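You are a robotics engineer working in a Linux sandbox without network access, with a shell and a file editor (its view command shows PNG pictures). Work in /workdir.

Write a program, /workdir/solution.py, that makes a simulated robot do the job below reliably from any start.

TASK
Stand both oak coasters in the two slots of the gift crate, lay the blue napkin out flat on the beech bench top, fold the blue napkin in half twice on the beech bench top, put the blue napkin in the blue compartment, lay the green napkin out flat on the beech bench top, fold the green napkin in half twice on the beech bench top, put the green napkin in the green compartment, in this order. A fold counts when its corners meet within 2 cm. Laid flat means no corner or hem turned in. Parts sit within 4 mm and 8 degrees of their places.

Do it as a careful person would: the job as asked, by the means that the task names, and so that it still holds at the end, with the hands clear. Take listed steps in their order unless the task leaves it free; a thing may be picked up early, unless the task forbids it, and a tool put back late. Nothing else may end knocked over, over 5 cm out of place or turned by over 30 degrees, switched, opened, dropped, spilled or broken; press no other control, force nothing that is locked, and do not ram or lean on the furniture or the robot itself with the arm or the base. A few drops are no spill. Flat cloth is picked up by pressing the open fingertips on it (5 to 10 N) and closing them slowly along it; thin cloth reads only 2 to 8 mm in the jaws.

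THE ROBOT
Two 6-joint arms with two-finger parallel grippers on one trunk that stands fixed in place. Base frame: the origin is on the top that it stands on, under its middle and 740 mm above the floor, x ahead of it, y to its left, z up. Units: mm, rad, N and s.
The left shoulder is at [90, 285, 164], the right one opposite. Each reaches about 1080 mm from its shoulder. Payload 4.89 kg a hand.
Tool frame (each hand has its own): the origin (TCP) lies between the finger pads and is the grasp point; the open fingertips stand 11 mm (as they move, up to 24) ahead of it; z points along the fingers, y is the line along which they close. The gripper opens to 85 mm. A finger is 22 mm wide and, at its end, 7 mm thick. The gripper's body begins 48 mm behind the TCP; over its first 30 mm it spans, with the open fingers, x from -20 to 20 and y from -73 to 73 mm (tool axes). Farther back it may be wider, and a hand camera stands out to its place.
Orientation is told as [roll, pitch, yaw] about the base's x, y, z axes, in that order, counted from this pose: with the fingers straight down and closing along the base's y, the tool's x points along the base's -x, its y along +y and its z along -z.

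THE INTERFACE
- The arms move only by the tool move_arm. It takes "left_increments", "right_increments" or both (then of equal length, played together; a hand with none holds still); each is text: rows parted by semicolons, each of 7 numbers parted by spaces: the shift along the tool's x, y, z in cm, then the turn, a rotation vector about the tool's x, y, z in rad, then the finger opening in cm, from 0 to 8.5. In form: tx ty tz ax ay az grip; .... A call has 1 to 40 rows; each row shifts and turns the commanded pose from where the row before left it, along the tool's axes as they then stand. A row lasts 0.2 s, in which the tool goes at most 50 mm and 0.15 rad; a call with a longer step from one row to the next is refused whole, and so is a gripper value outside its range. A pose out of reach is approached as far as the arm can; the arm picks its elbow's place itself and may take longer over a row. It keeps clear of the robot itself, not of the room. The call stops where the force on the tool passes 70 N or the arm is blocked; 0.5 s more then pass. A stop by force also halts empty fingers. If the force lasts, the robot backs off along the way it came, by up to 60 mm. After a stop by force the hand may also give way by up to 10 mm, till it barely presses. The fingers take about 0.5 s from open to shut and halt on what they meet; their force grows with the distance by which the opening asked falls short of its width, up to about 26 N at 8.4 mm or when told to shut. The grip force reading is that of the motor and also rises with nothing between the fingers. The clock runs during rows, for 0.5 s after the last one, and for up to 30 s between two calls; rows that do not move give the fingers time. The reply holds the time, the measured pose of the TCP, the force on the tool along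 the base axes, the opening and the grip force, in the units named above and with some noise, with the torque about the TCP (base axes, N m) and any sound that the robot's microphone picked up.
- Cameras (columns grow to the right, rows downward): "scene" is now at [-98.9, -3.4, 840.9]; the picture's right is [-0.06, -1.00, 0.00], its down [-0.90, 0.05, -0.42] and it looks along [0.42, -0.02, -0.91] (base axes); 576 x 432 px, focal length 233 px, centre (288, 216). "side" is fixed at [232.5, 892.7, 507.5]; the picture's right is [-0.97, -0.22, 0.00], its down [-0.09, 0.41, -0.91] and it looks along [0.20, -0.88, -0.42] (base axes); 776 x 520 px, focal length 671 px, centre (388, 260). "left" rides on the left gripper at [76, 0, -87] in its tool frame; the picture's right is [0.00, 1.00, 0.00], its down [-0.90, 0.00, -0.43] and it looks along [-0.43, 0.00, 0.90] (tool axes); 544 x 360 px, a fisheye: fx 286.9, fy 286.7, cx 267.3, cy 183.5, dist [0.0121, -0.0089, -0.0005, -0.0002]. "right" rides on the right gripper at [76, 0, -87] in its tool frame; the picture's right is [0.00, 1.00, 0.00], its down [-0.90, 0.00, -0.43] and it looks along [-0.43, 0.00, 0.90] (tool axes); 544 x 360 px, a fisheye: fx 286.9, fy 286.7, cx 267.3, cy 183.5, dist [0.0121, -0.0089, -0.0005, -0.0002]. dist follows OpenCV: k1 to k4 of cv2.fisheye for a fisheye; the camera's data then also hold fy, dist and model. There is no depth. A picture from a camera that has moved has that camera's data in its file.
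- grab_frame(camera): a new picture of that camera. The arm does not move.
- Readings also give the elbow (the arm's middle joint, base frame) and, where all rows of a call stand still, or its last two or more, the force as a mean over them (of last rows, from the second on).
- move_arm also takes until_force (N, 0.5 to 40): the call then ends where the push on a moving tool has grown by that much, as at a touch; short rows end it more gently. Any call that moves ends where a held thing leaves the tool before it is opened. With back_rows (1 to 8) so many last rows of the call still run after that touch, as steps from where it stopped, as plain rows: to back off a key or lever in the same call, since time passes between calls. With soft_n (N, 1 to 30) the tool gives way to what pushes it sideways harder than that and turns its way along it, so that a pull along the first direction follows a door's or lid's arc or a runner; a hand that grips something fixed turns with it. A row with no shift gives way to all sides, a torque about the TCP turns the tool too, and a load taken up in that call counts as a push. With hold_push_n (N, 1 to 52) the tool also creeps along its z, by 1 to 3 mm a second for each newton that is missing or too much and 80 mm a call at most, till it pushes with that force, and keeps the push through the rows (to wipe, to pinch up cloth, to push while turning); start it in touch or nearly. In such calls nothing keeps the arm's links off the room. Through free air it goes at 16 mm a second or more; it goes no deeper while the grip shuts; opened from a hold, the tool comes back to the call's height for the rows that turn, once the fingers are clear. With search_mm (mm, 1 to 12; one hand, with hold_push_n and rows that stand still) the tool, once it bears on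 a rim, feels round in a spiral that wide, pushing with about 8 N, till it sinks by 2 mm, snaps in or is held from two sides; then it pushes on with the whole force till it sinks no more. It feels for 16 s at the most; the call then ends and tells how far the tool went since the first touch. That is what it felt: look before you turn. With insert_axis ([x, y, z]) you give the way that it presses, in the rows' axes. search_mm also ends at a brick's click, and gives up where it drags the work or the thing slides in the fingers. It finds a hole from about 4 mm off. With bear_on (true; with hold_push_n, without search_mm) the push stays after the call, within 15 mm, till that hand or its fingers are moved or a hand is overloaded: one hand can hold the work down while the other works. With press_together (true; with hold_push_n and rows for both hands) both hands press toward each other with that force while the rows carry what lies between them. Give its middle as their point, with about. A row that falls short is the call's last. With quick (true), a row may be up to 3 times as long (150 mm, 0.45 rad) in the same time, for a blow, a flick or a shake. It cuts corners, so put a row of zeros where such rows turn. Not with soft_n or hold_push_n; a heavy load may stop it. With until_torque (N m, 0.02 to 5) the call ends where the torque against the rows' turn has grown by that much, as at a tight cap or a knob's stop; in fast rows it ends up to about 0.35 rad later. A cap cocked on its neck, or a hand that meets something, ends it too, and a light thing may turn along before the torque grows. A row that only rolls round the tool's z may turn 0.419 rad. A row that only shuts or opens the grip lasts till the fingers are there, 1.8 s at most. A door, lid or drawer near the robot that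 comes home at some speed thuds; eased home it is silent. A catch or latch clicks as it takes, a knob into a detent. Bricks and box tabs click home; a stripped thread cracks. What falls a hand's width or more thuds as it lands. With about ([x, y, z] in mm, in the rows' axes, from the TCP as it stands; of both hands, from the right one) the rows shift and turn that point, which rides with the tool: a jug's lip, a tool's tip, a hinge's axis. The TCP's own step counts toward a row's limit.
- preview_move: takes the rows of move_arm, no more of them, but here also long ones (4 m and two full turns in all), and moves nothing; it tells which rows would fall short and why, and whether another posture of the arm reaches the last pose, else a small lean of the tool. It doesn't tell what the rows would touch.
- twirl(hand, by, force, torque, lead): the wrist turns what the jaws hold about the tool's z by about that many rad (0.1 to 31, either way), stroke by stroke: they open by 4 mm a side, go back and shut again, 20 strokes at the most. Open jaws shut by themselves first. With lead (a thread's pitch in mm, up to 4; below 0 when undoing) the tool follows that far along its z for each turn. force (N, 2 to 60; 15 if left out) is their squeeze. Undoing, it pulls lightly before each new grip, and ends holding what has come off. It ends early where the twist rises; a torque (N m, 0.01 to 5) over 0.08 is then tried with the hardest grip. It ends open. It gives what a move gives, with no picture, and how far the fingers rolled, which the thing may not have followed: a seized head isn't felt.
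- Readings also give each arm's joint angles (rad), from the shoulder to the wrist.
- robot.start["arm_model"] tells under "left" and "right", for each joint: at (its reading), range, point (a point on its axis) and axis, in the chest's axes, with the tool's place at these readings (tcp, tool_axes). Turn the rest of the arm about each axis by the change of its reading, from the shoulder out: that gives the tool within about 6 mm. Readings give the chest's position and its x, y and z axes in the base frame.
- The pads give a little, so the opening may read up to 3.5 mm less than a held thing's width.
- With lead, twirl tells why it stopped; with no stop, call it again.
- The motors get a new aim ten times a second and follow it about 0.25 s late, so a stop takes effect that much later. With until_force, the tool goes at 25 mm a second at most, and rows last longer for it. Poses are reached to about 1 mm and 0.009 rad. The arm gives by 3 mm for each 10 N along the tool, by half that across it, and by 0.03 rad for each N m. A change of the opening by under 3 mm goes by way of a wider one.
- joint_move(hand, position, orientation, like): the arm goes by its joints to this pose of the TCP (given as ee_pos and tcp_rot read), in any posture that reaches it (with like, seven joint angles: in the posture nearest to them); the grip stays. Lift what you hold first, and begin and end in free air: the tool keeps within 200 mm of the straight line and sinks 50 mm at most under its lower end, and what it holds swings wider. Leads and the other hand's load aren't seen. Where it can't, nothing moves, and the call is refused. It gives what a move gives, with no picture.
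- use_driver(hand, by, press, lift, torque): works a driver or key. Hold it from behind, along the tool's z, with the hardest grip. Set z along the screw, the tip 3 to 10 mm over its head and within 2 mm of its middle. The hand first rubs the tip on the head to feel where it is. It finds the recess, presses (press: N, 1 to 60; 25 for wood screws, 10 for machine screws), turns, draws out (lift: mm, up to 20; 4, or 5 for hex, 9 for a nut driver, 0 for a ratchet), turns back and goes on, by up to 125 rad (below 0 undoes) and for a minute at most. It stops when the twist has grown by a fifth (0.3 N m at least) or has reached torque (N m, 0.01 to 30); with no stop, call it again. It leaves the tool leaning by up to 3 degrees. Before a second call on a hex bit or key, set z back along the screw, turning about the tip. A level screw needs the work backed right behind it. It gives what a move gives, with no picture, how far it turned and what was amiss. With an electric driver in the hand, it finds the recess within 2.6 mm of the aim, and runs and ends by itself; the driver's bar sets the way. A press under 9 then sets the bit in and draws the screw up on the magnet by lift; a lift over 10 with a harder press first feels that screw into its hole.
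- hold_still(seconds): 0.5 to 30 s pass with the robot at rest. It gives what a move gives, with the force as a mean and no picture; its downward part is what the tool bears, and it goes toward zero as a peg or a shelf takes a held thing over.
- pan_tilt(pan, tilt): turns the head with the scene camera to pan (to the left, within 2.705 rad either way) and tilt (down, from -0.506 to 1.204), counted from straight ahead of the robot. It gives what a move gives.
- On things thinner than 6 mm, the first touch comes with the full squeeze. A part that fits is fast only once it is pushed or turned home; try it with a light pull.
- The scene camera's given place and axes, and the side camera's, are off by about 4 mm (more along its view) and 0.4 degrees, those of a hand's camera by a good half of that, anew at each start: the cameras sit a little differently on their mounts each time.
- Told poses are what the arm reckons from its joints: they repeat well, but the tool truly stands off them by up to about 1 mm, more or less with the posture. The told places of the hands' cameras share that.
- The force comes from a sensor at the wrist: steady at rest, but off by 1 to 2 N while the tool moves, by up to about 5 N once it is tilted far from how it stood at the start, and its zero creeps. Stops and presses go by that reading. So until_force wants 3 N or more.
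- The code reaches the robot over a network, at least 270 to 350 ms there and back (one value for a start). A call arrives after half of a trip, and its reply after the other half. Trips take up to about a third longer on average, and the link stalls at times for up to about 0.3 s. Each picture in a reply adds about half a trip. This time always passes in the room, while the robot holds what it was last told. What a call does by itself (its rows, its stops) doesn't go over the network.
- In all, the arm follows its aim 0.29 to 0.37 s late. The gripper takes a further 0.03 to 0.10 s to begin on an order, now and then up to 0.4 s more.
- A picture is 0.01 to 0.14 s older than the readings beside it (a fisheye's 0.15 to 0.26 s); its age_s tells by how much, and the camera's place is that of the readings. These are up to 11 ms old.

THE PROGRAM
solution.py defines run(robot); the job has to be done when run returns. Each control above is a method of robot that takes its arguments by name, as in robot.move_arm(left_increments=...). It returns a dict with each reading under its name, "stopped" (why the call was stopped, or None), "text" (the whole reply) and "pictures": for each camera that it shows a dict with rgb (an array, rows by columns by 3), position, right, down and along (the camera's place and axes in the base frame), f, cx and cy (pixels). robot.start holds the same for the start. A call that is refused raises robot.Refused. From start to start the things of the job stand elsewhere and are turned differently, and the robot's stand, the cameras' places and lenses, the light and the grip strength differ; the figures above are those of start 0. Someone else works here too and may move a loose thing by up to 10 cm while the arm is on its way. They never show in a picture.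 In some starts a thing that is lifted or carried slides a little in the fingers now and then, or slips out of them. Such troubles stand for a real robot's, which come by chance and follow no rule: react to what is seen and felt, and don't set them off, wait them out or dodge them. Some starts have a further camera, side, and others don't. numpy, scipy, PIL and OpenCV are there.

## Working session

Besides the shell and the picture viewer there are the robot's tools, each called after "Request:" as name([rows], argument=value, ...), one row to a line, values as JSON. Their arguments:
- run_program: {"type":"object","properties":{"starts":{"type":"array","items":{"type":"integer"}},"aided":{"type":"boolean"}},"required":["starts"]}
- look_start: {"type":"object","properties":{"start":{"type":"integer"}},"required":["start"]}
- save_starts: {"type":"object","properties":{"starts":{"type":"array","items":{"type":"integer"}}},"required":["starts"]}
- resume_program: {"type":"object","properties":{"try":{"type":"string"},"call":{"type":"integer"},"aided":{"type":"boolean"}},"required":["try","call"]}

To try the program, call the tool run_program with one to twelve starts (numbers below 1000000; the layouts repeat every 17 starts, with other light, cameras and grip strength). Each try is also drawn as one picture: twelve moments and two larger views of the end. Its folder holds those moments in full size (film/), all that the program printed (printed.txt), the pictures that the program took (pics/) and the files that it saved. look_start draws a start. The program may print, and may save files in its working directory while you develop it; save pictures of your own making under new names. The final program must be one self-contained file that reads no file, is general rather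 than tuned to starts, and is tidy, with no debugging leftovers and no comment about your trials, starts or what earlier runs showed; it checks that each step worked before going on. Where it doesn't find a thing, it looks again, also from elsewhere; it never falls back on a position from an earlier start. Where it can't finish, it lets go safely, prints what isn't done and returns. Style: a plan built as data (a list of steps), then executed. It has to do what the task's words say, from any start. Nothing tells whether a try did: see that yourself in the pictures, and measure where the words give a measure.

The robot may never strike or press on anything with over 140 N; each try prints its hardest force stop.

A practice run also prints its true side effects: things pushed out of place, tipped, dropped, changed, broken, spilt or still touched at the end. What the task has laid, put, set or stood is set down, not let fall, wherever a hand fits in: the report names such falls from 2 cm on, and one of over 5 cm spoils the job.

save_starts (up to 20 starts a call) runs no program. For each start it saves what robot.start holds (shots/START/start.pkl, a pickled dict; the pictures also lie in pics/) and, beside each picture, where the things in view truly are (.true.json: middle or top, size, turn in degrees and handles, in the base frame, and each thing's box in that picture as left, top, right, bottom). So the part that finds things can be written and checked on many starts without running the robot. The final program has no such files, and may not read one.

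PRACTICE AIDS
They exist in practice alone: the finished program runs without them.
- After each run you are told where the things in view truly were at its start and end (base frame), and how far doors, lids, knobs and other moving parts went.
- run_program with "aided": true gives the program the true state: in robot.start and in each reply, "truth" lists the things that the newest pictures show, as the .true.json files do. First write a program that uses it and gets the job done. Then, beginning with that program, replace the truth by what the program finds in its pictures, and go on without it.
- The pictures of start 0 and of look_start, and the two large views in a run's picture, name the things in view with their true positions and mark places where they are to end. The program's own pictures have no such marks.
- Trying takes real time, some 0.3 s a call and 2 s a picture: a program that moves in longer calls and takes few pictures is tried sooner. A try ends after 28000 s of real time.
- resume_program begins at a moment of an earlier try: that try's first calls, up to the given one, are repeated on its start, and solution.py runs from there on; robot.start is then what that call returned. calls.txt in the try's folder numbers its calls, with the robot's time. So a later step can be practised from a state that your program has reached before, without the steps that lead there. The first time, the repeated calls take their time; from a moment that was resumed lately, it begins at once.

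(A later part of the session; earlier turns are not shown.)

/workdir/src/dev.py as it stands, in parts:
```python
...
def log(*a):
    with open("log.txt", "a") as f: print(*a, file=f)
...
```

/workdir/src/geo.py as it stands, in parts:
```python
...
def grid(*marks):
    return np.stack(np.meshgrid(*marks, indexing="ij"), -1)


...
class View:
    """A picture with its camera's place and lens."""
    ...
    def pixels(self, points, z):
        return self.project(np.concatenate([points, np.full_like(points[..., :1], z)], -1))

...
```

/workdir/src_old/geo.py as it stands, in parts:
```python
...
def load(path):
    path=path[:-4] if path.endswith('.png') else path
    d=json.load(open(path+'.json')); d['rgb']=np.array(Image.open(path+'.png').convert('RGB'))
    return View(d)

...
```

View /workdir/view/a.png

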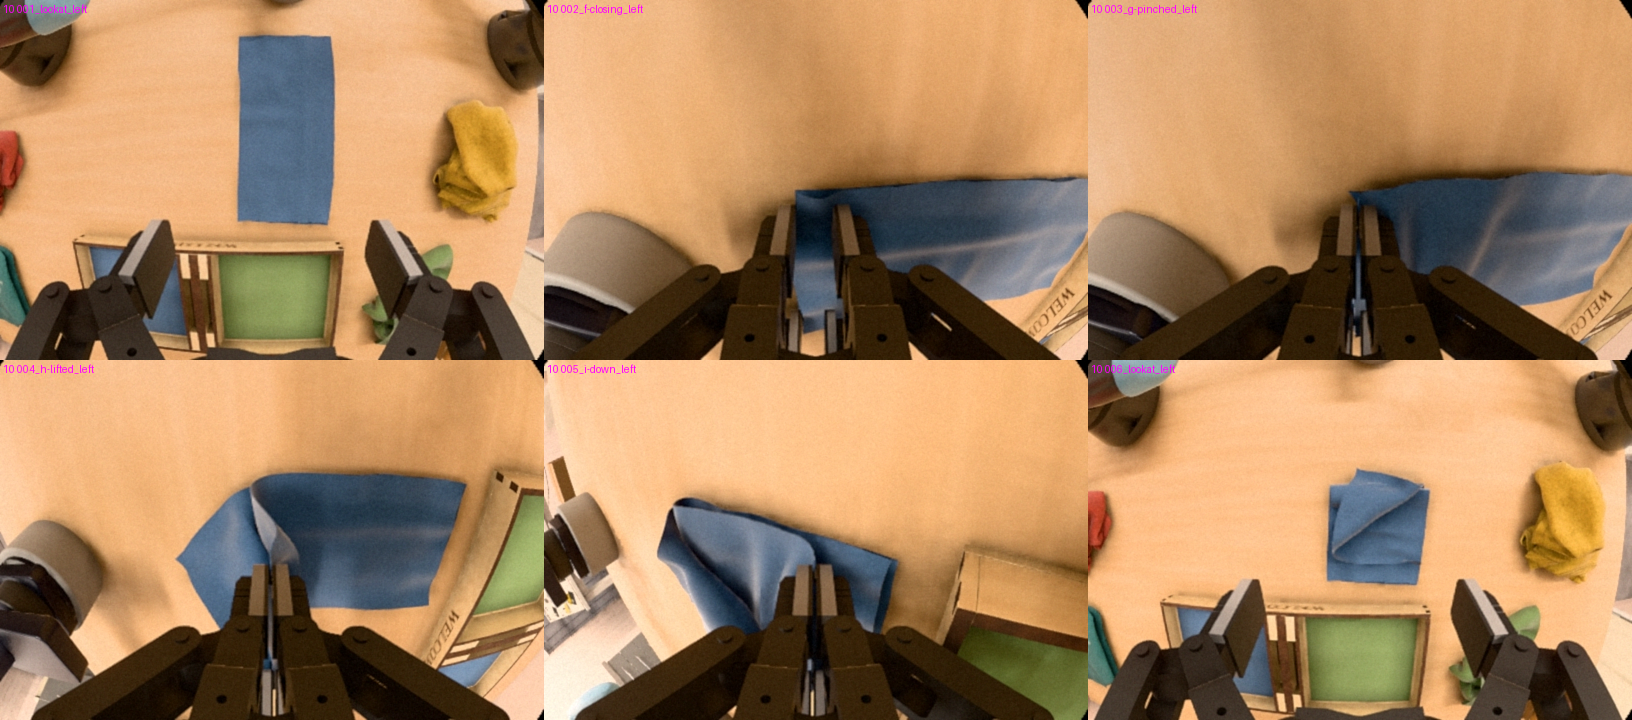

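```bash
cd /workdir && cat tools/after.py; for s in 56 57 58 59 60 61 62 63 64 65 66 67; do echo "== $s"; awk '/VAR green/{f=1} f' runs/040_start$s/log.txt | grep -E "^(seen|SMOOTH|tip|hems|TROUBLE|DONE|ACT fold )" | sed -E 's/quad \[\[.*\]\] sides/sides/; s/ t [0-9.]+ +TRUE \[\(\[\[[-0-9]+,[-0-9]+,([0-9]+)\],\[[-0-9]+,[-0-9]+,([0-9]+)\],\[[-0-9]+,[-0-9]+,([0-9]+)\],\[[-0-9]+,[-0-9]+,([0-9]+)\]\],([0-9.]+),.*/ z\1,\2,\3,\4 o\5/; s/^tip.*/SHAKE/; s/^hems \[\].*//; s/^hems.*/HEM/; s/seen area [0-9.]+ sides \[[^]]*\] dents//; s/\. */ /g' | tr '\n' ' ' | cut -c1-520; echo; done
```

```text
import sys,glob,json,os,re,numpy as np,cv2
from PIL import Image, ImageDraw
sys.path.insert(0,'/workdir/src')
from geo import *
# after.py 'runglob' 'ACT text regex' before|after res cols size [colour]: top views of the napkin before/after each such act
runs=sorted(sum([glob.glob('/workdir/runs/'+g) for g in sys.argv[1].split(',')],[])); pat=sys.argv[2]; when=sys.argv[3].split(','); res=float(sys.argv[4]); cols=int(sys.argv[5]); size=float(sys.argv[6]); colour=sys.argv[7] if len(sys.argv)>7 else ''
tiles=[]
for d in runs:
    acts=[(l[4:].split(' napkin t')[0],int(l.split()[-1])) for l in open(d+'/log.txt') if l.startswith('ACT')]+[('end',10**6)]
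    fs=[(json.load(open(f[:-3]+'json')),f) for f in sorted(glob.glob(d+'/snaps/*_lookat_*.png'))]
    for (name,c0),(_,c1) in zip(acts,acts[1:]):
        if not re.fullmatch(pat,name): continue
        for w in when:
            sel=[x for x in fs if (x[0]['call']<=c0 if w=='before' else c0<x[0]['call']<=c1)]
            if not sel: continue
            j,f=sel[-1] if w=='before' else [x for x in sel if x[0]['colour']==sel[0][0]['colour']][-1]
            if colour not in j['colour']: continue
            n=int(size/res); j['rgb']=np.array(Image.open(f).convert('RGB')); v=View(j)
            t=[t for t in j.get('truth') or [] if t['name']==j['colour']]
            c=np.array(t[0]['own_corners'],float) if t else None
            mid=np.array(t[0]['centre'][:2]) if t else np.array([230,0])
            m=(np.arange(n)-n/2)*res
            im=cv2.remap(v.rgb,v.pixels(grid(mid[0]-m,mid[1]-m),3.0).astype(np.float32),None,cv2.INTER_CUBIC).astype(np.float32)
            g=np.median(im[n//2-n//8:n//2+n//8,n//2-n//8:n//2+n//8].reshape(-1,3),0).max()
            im=np.clip(170+(im-g)*float(os.environ.get('GAIN',2.0))*150/g,0,255).astype(np.uint8)
            i=Image.fromarray(im); dr=ImageDraw.Draw(i)
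            if t:
                for q in c:
                    u,w2=n/2+(mid[1]-q[1])/res,n/2+(mid[0]-q[0])/res
                    dr.ellipse([u-2,w2-2,u+2,w2+2],fill=(255,0,0) if q[2]<5 else (0,0,0))
            dr.text((2,2),'%s #%s %s'%(d.split('_start')[-1],os.path.basename(f)[:3],'%.2f top%d'%(t[0]['lies_open'],t[0]['top_z']) if t else ''),fill=(0,0,0))
            tiles.append(i)
w=tiles[0].width
W=Image.new('RGB',(w*cols,w*((len(tiles)+cols-1)//cols)))
for k,i in enumerate(tiles): W.paste(i,((k%cols)*w,(k//cols)*w))
W.save('/workdir/view/a.png'); print(W.size)
== 56
 [21 21 22 22 ] z1,1,23,1 o0 29  SHAKE  [43 39 10 43 ] z16,1,1,1 o0 53 HEM  [19 22 24 24 ] z1,1,4,3 o0 67 HEM  [1 8 8 6 ] z2,20,1,1 o0 9 SMOOTH TROUBLE stopped in row 15 (right hand): the arm was blocked; the commanded pose is now the measured one  [ 3 4 10 10 ] z2,24,1,1 o0 96 HEM TROUBLE the pinch did not catch the cloth  [2 4 9 9 ] z2,28,1,1 o0 96 HEM  [11 2 7 11 ] z1,1,2,1 o0 93 SMOOTH  [ 6 3 10 10 ] z1,1,1,1 o0 95 ACT fold napkin t 621 5 call 221  [14 6 9 14 ] z2,1,1,1 o0 49 ACT fold again napkin t 653 9 call 

== 57
 [14 18 18 11 ] z1,2,27,8 o0 18  SHAKE  [ 6 5 20 20 ] z13,1,1,30 o0 67 HEM  [3 6 6 3 ] z5,1,1,17 o0 69 HEM  [7 7 6 6 ] z2,1,1,1 o0 94 SMOOTH  [3 9 9 3 ] z2,1,1,1 o0 96 HEM  [5 5 5 5 ] z1,1,1,1 o0 94 SMOOTH  [9 5 5 9 ] z1,1,1,1 o0 96 SHAKE  [8 8 6 6 ] z10,13,1,1 o0 62 

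== 58
 [28 28 15 15 ] z1,11,4,1 o0 39  SHAKE  [ 8 2 14 14 ] z5,1,1,10 o0 72 HEM  [ 6 18 18 5 ] z3,1,5,12 o0 9 SMOOTH  [ 3 2 19 19 ] z3,1,2,11 o0 97 HEM  [19 19 3 3 ] z4,1,1,11 o0 98 SMOOTH  [ 4 19 19 4 ] z3,1,1,11 o0 97 HEM  [ 5 6 19 19 ] z3,1,1,11 o0 94 SMOOTH  [ 4 17 17 4 ] z3,1,2,11 o0 98 ACT fold napkin t 767 2 call 265  [ 4 2 10 10 ] z1,1,3,13 o0 51 ACT fold again napkin t 812 8 call 275 SHAKE  [9 9 4 7 ] z2,3,4,1 o0 27  [4 5 5 5 ] z2,4,6,1 o0 28 

== 59
 [30 30 21 21 ] z2,21,41,3 o0 17  SHAKE  [ 3 4 13 13 ] z2,1,2,8 o0 67 HEM  [ 9 9 11 11 ] z8,1,2,2 o0 92 SMOOTH  [5 8 8 5 ] z7,1,3,2 o0 96 DONE napkin ACT fold napkin t 471 1 call 174  [10 13 13 1 ] z10,1,1,10 o0 49 ACT fold again napkin t 505 6 call 184 SHAKE  [17 17 10 14 ] z6,2,2,1 o0 26  [9 8 9 9 ] z7,6,4,2 o0 27 TROUBLE the left hand lost its hold 

== 60
 [13 14 14 8 ] z10,3,6,2 o0 31  SHAKE  [ 7 16 20 20 ] z1,2,1,15 o0 71 HEM  [ 5 5 30 30 ] z1,2,6,20 o0 93 SMOOTH  [ 5 5 30 30 ] z1,3,7,20 o0 95 HEM  [14 30 30 14 ] z1,1,3,29 o0 96 SMOOTH  [31 31 15 15 ] z1,1,4,26 o0 96 HEM  [25 25 20 20 ] z1,1,11,21 o0 86 SMOOTH  [29 29 22 22 ] z1,1,5,21 o0 88 

== 61
 [13 10 19 19 ] z4,1,52,1 o0 22  SHAKE  [117 7 7 117 ] z4,1,1,22 o0 63 HEM  [11 22 22 11 ] z3,1,8,21 o0 87 SMOOTH  [ 8 23 23 5 ] z1,1,6,15 o0 94 HEM  [21 21 5 4 ] z1,1,6,23 o0 92 SMOOTH  [17 17 3 4 ] z1,1,3,22 o0 97 HEM  [20 20 1 2 ] z1,1,4,22 o0 95 SMOOTH  [20 20 2 2 ] z1,1,4,24 o0 97 ACT fold napkin t 663 9 call 234  [2 4 4 4 ] z1,2,3,1 o0 5 ACT fold again napkin t 700 9 call 244 SHAKE  [14 14 5 7 ] z11,5,1,9 o0 28  [5 5 5 5 ] z14,12,2,7 o0 27 TROUBLE row 1 steps farther than a row can; nothing moved 

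== 62
 [33 33 22 22 ] z1,1,4,1 o0 29  SHAKE  [142 16 17 142 ] z1,11,1,1 o0 55 HEM  [ 0 4 16 16 ] z1,7,7,14 o0 95 SMOOTH  [ 1 1 15 15 ] z1,9,5,8 o0 97 HEM  [14 3 1 14 ] z1,1,7,9 o0 96 SMOOTH  [13 3 3 13 ] z1,1,4,9 o0 98 HEM  [14 4 4 14 ] z1,1,5,9 o0 92 SMOOTH  [13 13 4 5 ] z1,1,4,9 o0 98 ACT fold napkin t 613 0 call 221  [5 1 4 5 ] z6,2,1,1 o0 51 ACT fold again napkin t 642 7 call 231 SHAKE  [18 16 9 18 ] z1,1,2,3 o0 28 TROUBLE row 1 steps farther than a row can; nothing moved  [22 14 10 22 ] z1,1,2,3 o0 27 TROUBLE row 1 

== 63
 [21 21 15 10 ] z1,20,40,1 o0 2  SHAKE  [27 8 17 27 ] z21,1,1,30 o0 58  SHAKE  [29 29 7 7 ] z1,12,12,1 o0 76 HEM  [21 21 14 11 ] z2,14,3,2 o0 9 SMOOTH  [20 20 15 4 ] z3,16,1,2 o0 93 HEM TROUBLE the pinch did not catch the cloth  [ 4 19 19 13 ] z5,16,1,2 o0 94 HEM  [24 24 12 9 ] z5,7,1,3 o0 88 SMOOTH  [19 19 28 28 ] z4,7,1,1 o0 91 ACT fold napkin t 879 7 call 305  [ 2 4 12 12 ] z2,1,2,23 o0 48 ACT fold again napkin t 918 8 call 315 SHAKE  [27 17 15 27 ] z8,8,2,1 o0 28 TROUBLE row 1 steps farther than a row can; noth

== 64
 [30 30 18 18 ] z1,2,29,1 o0 24  SHAKE  [ 5 2 20 20 ] z8,1,1,12 o0 69 HEM  [ 5 5 17 17 ] z5,1,11,12 o0 96 SMOOTH  [ 2 2 19 19 ] z4,1,8,11 o0 98 HEM TROUBLE the right hand lost its hold  [14 14 19 19 ] z5,1,2,11 o0 86 SMOOTH  [ 8 8 19 19 ] z4,1,6,11 o0 94 HEM  [ 7 7 18 18 ] z5,3,1,11 o0 89 SMOOTH  [ 9 9 20 20 ] z5,2,1,11 o0 88 

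== 65
 [28 28 26 26 ] z1,1,30,1 o0 21  SHAKE  [ 5 5 19 19 ] z1,4,1,1 o0 6 HEM  [4 6 6 6 ] z1,1,11,6 o0 87 SMOOTH  [4 1 9 9 ] z1,4,9,1 o0 96 HEM  [4 5 7 7 ] z1,8,9,2 o0 91 SMOOTH  [5 2 6 6 ] z1,7,9,1 o0 98 DONE napkin ACT fold napkin t 580 5 call 216  [7 3 4 7 ] z3,1,9,3 o0 5 ACT fold again napkin t 611 0 call 226 SHAKE  [17 11 6 17 ] z1,1,7,3 o0 26  [14 12 12 14 ] z1,1,6,2 o0 28 

== 66
 [24 24 6 4 ] z1,3,51,1 o0 2  SHAKE  [ 7 24 24 7 ] z1,1,3,1 o0 54 HEM  [25 15 15 25 ] z12,1,1,23 o0 77  SHAKE  [16 16 1 4 ] z10,3,1,1 o0 6  SHAKE  [13 20 20 13 ] z3,2,8,29 o0 52  SHAKE  [146 15 15 146 ] z1,13,8,1 o0 52 HEM  [ 7 19 19 7 ] z1,10,1,1 o0 9 SMOOTH  [ 2 19 19 2 ] z1,7,1,1 o0 94 ACT fold napkin t 748 6 call 285  [4 1 8 8 ] z1,1,1,1 o0 49 ACT fold again napkin t 788 1 call 295 SHAKE  [14 13 10 8 ] z3,10,9,1 o0 25  [20 20 6 6 ] z19,13,17,14 o0 27 

== 67
 [ 7 11 11 5 ] z4,1,63,1 o0 25  SHAKE  [ 9 9 29 29 ] z9,1,1,18 o0 79 HEM  [ 2 2 21 21 ] z3,1,1,15 o0 81 SMOOTH TROUBLE stopped in row 15 (right hand): the arm was blocked; the commanded pose is now the measured one  [ 8 20 20 8 ] z3,1,1,15 o0 9 HEM  [13 20 20 13 ] z9,1,1,15 o0 88 SMOOTH  [ 6 17 17 4 ] z9,1,1,11 o0 94 HEM  [ 9 16 16 9 ] z9,2,1,12 o0 93 SMOOTH  [ 5 16 16 5 ] z7,2,1,11 o0 95 ACT fold napkin t 658 5 call 240  [ 6 11 8 8 ] z1,3,5,1 o0 49 ACT fold again napkin t 691 8 call 250 SHAKE  [10 10 2 7 ] z1,7,1,
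```

```bash
cd /workdir && cat > tools/lays.py <<'EOF'
import sys,glob,json,os,numpy as np,cv2
from PIL import Image, ImageDraw
sys.path.insert(0,'/workdir/src')
from geo import *
# lays.py 'runglob' colour n res size: a row a start with the first n looks at that napkin, each after another act
runs=sorted(sum([glob.glob('/workdir/runs/'+g) for g in sys.argv[1].split(',')],[])); colour=sys.argv[2]; pick=[int(a) for a in sys.argv[3].split(',')]; res=float(sys.argv[4]); size=float(sys.argv[5]); per=int(sys.argv[6])
n=int(size/res); tiles=[]
for d in runs:
    acts=[int(l.split()[-1]) for l in open(d+'/log.txt') if l.startswith('ACT')]+[10**6]
    fs=[(json.load(open(f[:-3]+'json')),f) for f in sorted(glob.glob(d+'/snaps/*_lookat_*.png'))]
    fs=[x for x in fs if colour in x[0]['colour']]; last={}
    for x in fs: last[int(np.searchsorted(acts,x[0]['call']))]=x
    fs=list(last.values())
    for k in pick:
        if k>=len(fs): tiles.append(Image.new('RGB',(n,n))); continue
        j,f=fs[k]; j['rgb']=np.array(Image.open(f).convert('RGB')); v=View(j)
        t=[t for t in j.get('truth') or [] if t['name']==j['colour']]
        mid=np.array(t[0]['centre'][:2]) if t else np.array([230,0]); m=(np.arange(n)-n/2)*res
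        im=cv2.remap(v.rgb,v.pixels(grid(mid[0]-m,mid[1]-m),3.0).astype(np.float32),None,cv2.INTER_CUBIC).astype(np.float32)
        g=np.median(im[n//2-n//8:n//2+n//8,n//2-n//8:n//2+n//8].reshape(-1,3),0).max()
        i=Image.fromarray(np.clip(170+(im-g)*2.0*150/g,0,255).astype(np.uint8)); dr=ImageDraw.Draw(i)
        for q in (np.array(t[0]['own_corners'],float) if t else []):
            u,w2=n/2+(mid[1]-q[1])/res,n/2+(mid[0]-q[0])/res
            dr.ellipse([u-2,w2-2,u+2,w2+2],fill=(255,0,0) if q[2]<5 else (0,0,0))
        dr.text((2,2),'%s #%s %s'%(d.split('_start')[-1],os.path.basename(f)[:3],'%.2f top%d'%(t[0]['lies_open'],t[0]['top_z']) if t else ''),fill=(0,0,0)); tiles.append(i)
cols=per*len(pick); W=Image.new('RGB',(n*cols,n*((len(tiles)+cols-1)//cols)))
for k,i in enumerate(tiles): W.paste(i,((k%cols)*n,(k//cols)*n))
W.save('/workdir/view/a.png'); print(W.size)
EOF
python3 tools/lays.py '040_start58,040_start6[0-47],040_start59' green 0,1,2,3 1.4 340 2
```

```text
(1936, 968)
```

View /workdir/view/a.png

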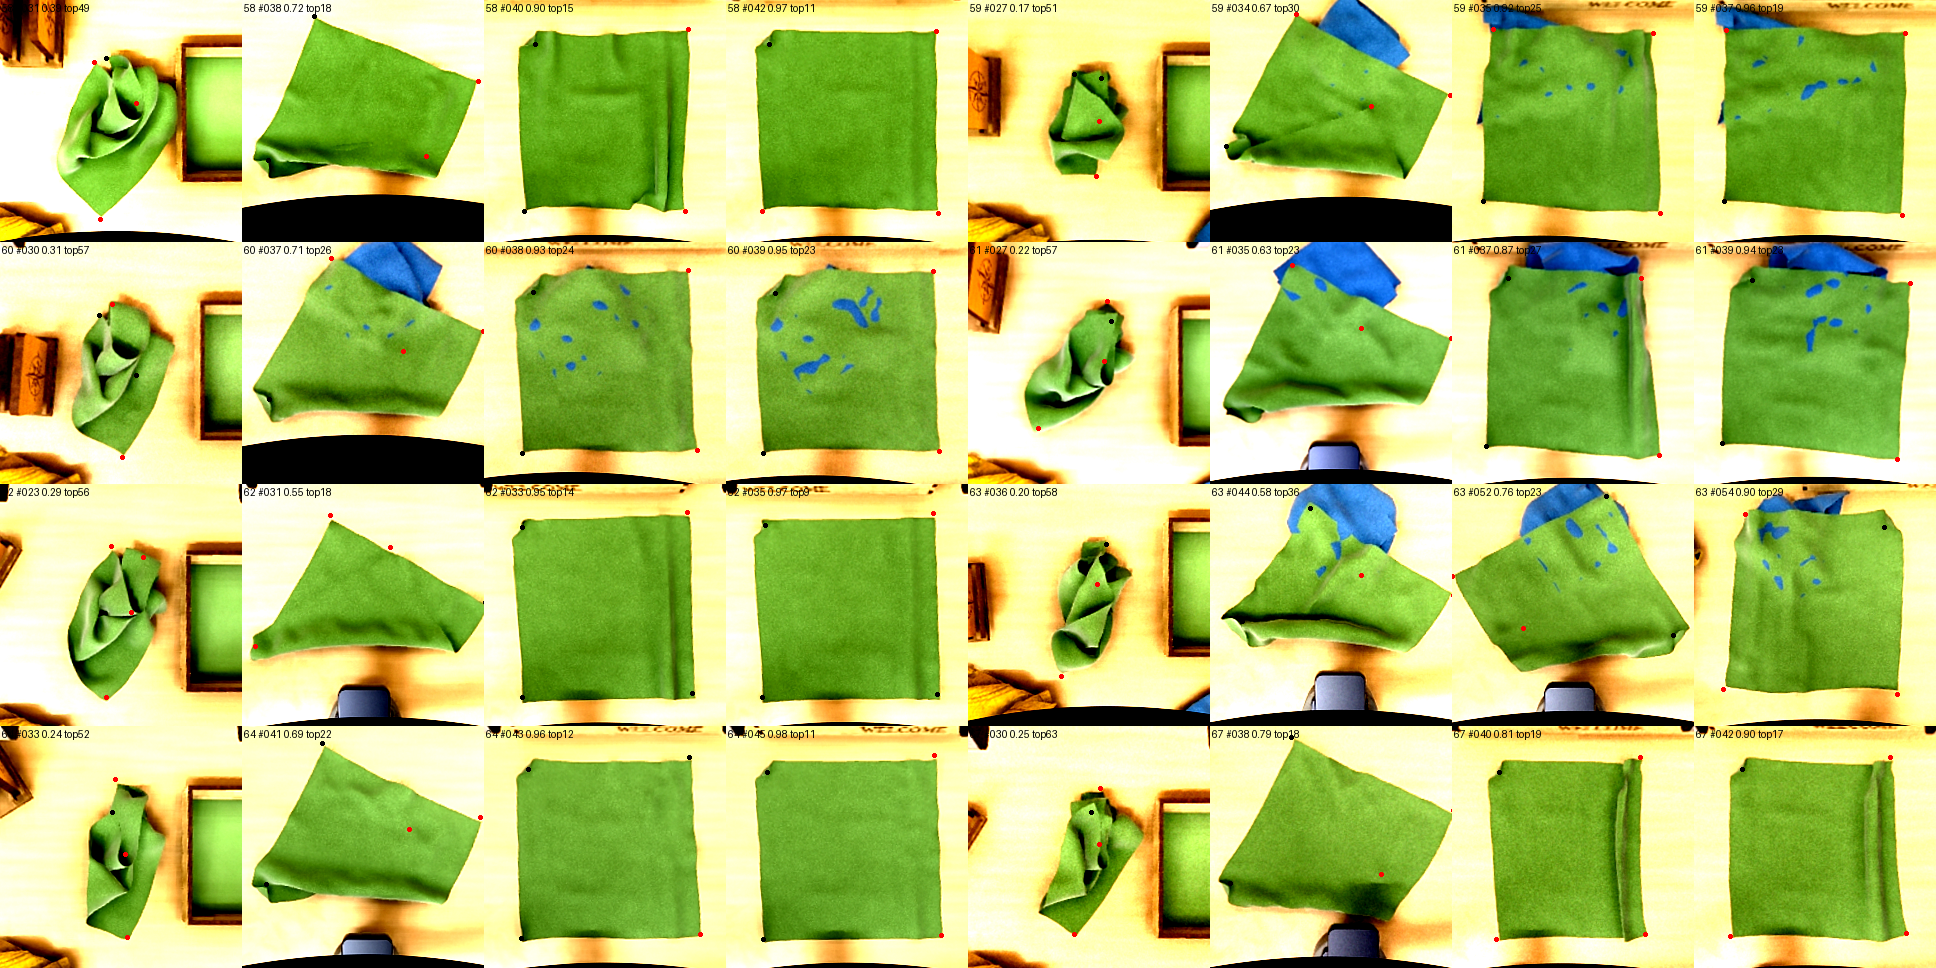

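```bash
cd /workdir && python3 tools/lays.py '040_start5[6-9],040_start6[0-1]' blue 0,1,2,3 1.4 340 2; grep -h -A2 "^tip" runs/040_start{56,57,58,62,64,67}/log.txt | grep -E "^(tip|pinched)" | cut -c1-170
```

```text
(1936, 726)
tip 1.1 right [ 359.5 -203.8] yaw 1.51
pinched t 59.2 R [360, -203, 25] o2.0 f[-8, -2, 30] TRUE [([[451,-253,1],[528,-248,1],[510,-203,3],[360,-188,0]],0.22,57.0)]
tipped t 254.6 L [221, 122, 133] o2.0 f[-1, 0, 2] R [221, 50, 191] o2.4 f[1, 0, 0] TRUE [([[227,38,8],[212,59,11],[236,54,13],[229,38,6]],0.09,185.0)]
tip 0.8 left [552.  323.7] yaw -0.85
pinched t 346.1 L [550, 324, 26] o2.0 f[-2, 2, 7] TRUE [([[479,252,1],[578,340,1],[552,311,2],[365,297,1]],0.36,53.0)]
tipped t 670.2 L [230, 122, 132] o9.2 f[0, -2, 2] R [236, 52, 190] o9.2 f[0, 2, -2] TRUE [([[240,52,15],[222,63,25],[224,-9,22],[248,10,11]],0.13,187.0)]
tip 1.4 right [ 363.4 -250.9] yaw 1.55
pinched t 60.1 R [362, -253, 26] o2.0 f[-1, 1, 1] TRUE [([[451,-303,1],[528,-298,1],[515,-258,3],[362,-241,1]],0.21,59.0)]
tipped t 273.7 L [221, 120, 133] o4.1 f[1, 0, -1] R [221, 49, 190] o2.0 f[0, 0, 0] TRUE [([[208,54,9],[182,57,19],[240,54,11],[214,44,13]],0.11,181.0)]
tip 0.5 left [418.6 249.4] yaw -1.21
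pinched t 405.6 L [419, 251, 26] o6.5 f[0, 1, 8] TRUE [([[497,239,1],[572,268,8],[550,234,44],[440,215,13]],0.18,57.0)]
tip 0.4 left [328.9 176.8] yaw -0.69
pinched t 719.0 L [328, 178, 25] o1.7 f[-1, -1, 5] TRUE [([[327,178,1],[106,166,1],[114,-60,1],[363,-47,1]],0.94,12.0)]
tip 1.3 right [ 357.7 -251.9] yaw 1.52
pinched t 56.9 R [358, -251, 26] o2.0 f[1, 0, 6] TRUE [([[452,-303,1],[528,-298,1],[510,-247,2],[358,-239,1]],0.23,57.0)]
tipped t 332.2 L [231, 96, 136] o2.0 f[0, 0, -1] R [229, 9, 175] o2.0 f[0, 0, 0] TRUE [([[252,8,1],[212,44,1],[211,64,3],[260,42,17]],0.11,162.0)]
tip 0.7 left [359.5 277.5] yaw -1.61
pinched t 451.2 L [359, 280, 25] o2.0 f[-1, -1, 5] TRUE [([[501,227,1],[564,269,13],[555,300,4],[359,277,0]],0.4,49.0)]
tipped t 854.1 L [228, 123, 132] o3.6 f[-1, 0, 0] R [228, 48, 193] o2.0 f[0, -1, 0] TRUE [([[233,49,11],[221,51,10],[215,56,12],[252,51,38]],0.09,186.0)]
tip 1.2 right [ 358.  -201.4] yaw 1.51
pinched t 55.7 R [358, -201, 25] o2.0 f[1, 0, 6] TRUE [([[452,-253,1],[528,-248,1],[512,-200,2],[358,-190,1]],0.23,58.0)]
tip 0.8 left [224.  135.6] yaw 0.54
pinched t 289.7 L [223, 135, 26] o2.0 f[2, -1, 6] TRUE [([[192,-65,1],[203,57,1],[179,71,1],[320,-48,3]],0.42,27.0)]
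tip 1.1 left [379.6 329.4] yaw 1.60
pinched t 320.6 L [382, 329, 25] o1.6 f[1, 0, 4] TRUE [([[483,291,1],[561,277,1],[567,333,3],[382,322,7]],0.28,57.0)]
tipped t 661.2 L [214, 123, 133] o1.6 f[1, 0, 0] R [214, 48, 194] o3.6 f[-1, 0, 0] TRUE [([[191,43,23],[244,56,14],[241,27,5],[206,30,29]],0.13,178.0)]
tip 1.5 right [ 359.1 -350.4] yaw -1.60
pinched t 52.7 R [359, -350, 25] o1.9 f[-1, 0, 1] TRUE [([[451,-403,1],[528,-398,1],[511,-352,3],[358,-339,0]],0.22,58.0)]
tipped t 362.3 L [222, 118, 133] o3.2 f[0, -1, -2] R [219, 48, 188] o1.6 f[-1, 0, 0] TRUE [([[211,38,18],[201,64,22],[236,78,2],[214,40,28]],0.1,180.0)]
tip 0.9 left [371.8 155.8] yaw -1.25
pinched t 482.8 L [372, 156, 25] o1.9 f[2, -1, 5] TRUE [([[470,150,1],[577,165,6],[522,174,23],[373,153,1]],0.25,51.0)]
tip 1.1 right [ 356.3 -350.7] yaw -1.64
pinched t 60.6 R [356, -351, 26] o2.3 f[-1, 1, 2] TRUE [([[451,-403,1],[528,-398,1],[508,-347,2],[363,-340,0]],0.24,57.0)]
tipped t 253.9 L [225, 123, 132] o5.2 f[-1, -4, 0] R [223, 50, 192] o3.6 f[2, 2, -2] TRUE [([[240,55,12],[231,49,10],[215,53,7],[200,78,26]],0.1,187.0)]
tip 0.6 left [400.7 184.8] yaw -1.44
pinched t 384.6 L [403, 184, 25] o2.1 f[0, 0, 8] TRUE [([[503,143,5],[582,139,2],[541,157,62],[403,183,0]],0.24,62.0)]
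tipped t 708.7 L [228, 123, 132] o2.1 f[-2, -1, -2] R [234, 54, 188] o2.3 f[2, 0, -1] TRUE [([[224,44,9],[220,54,11],[248,58,14],[225,37,31]],0.09,182.0)]
```

View /workdir/view/a.png

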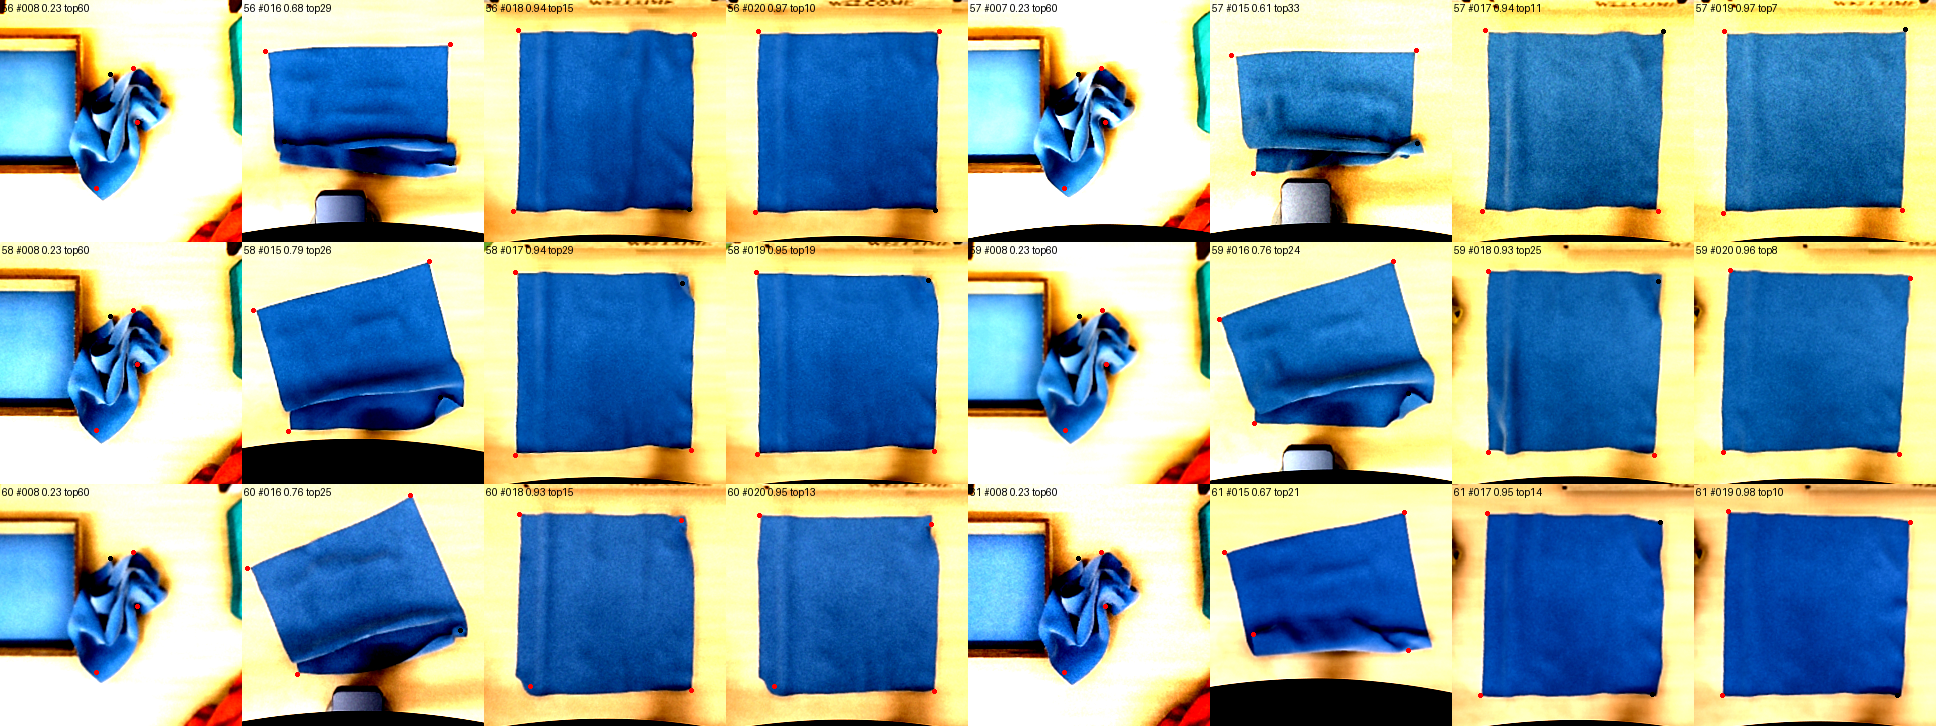

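```bash
cd /workdir && for s in 56 67; do grep -B3 -A2 "arm was blocked" runs/040_start$s/log.txt | head -6 | cut -c1-250; grep -n "blocked" runs/040_start$s/calls.txt | head -3 | cut -c1-300; done; grep -h -B4 "ASTRAY" runs/040_start*/log.txt | grep -E "ASTRAY" | cut -c1-260 | head -20; sed -n 1,5p runs/040_start56/calls.txt | cut -c1-300
```

```text
seen area 0.90 quad [[70, 14], [112, -191], [355, -188], [317, 59]] sides [210. 243. 250. 251.] dents [1. 8. 8. 6.] t 490.8  TRUE [([[352,-187,2],[317,57,20],[66,18,1],[98,-193,1]],0.9,20.0)]
ACT lay napkin t 490.8 call 178
SMOOTH
STOP stopped in row 15 (right hand): the arm was blocked; the commanded pose is now the measured one
TROUBLE stopped in row 15 (right hand): the arm was blocked; the commanded pose is now the measured one
seen area 0.96 quad [[68, 38], [105, -206], [344, -177], [314, 68]] sides [247. 240. 247. 247.] dents [ 3.  4. 10. 10.] t 512.3  TRUE [([[346,-176,2],[314,62,24],[64,39,1],[95,-206,1]],0.96,24.0)]
seen area 0.80 quad [[102, 16], [100, -182], [342, -180], [346, 32]] sides [199. 242. 212. 245.] dents [ 2.  2. 21. 21.] t 480.8  TRUE [([[349,-186,3],[101,-193,1],[94,16,1],[328,12,15]],0.81,19.0)]
ACT lay napkin t 480.8 call 176
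SMOOTH
STOP stopped in row 15 (right hand): the arm was blocked; the commanded pose is now the measured one
TROUBLE stopped in row 15 (right hand): the arm was blocked; the commanded pose is now the measured one
seen area 0.90 quad [[91, -194], [334, -177], [347, 46], [105, 47]] sides [244. 224. 242. 241.] dents [ 8. 20. 20.  8.] t 503.1  TRUE [([[345,-181,3],[99,-203,1],[95,44,1],[329,27,15]],0.9,17.0)]
ASTRAY left [297.6  33.5  40.9] [298.   34.1  94.5] t: 517.3
ASTRAY right [92.1  8.2 40.9] [91.8  7.6 98.5] t: 517.3
ASTRAY left [297.6  33.5  26.9] [298.   33.9  90.6] t: 518.5
ASTRAY right [92.1  8.2 26.9] [91.8  7.6 97.5] t: 518.5
ASTRAY right [ 95.    9.3 130. ] [ 86.2   8.  127.1] t: 537.3
ASTRAY left [156.5 -96.2  61.3] [155.3 -80.7  37.6] t: 648.9
ASTRAY right [352.7 -78.8  61.3] [349.8 -59.8  31.8] t: 648.9
ASTRAY left [ 144.1 -165.   265. ] [ 144.  -143.4  262.5] t: 505.9
ASTRAY left [147.5 181.2  37.6] [138.3 187.5  29.2] t: 172.7
ASTRAY left [143.7 180.9  37.4] [137.3 186.1  30.8] t: 176.6
ASTRAY left [165.2 191.3  42.4] [155.6 197.4  34.5] t: 553.3
ASTRAY left [155.6 197.4 130. ] [149.7 201.1 123.6] t: 555.3
ASTRAY left [148.4 181.8  37.6] [139.2 189.3  28.7] t: 643.9
ASTRAY left [147.4 180.4  37.7] [138.2 187.1  28.6] t: 175.3
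ASTRAY left [ 495.1 -264.8   70. ] [ 482.1 -249.1  372.8] t: 296.0
ASTRAY right [ 153.  -186.4   41.4] [ 144.3 -193.2   33.6] t: 440.8
ASTRAY left [153.  182.8  38. ] [145.2 188.4  30.6] t: 176.6
ASTRAY left [145.5 183.2  37.7] [139.1 188.1  31.8] t: 358.5
ASTRAY right [ 154.9 -186.5   37. ] [ 149.  -190.8   31.7] t: 859.7
ASTRAY left [214.1 118.  133.8] [214.1 112.9 123.7] t: 945.7
1 0.2 s grab_frame
2 7.0 s move_arm
3 7.4 s grab_frame
4 14.2 s move_arm
5 14.5 s grab_frame
```

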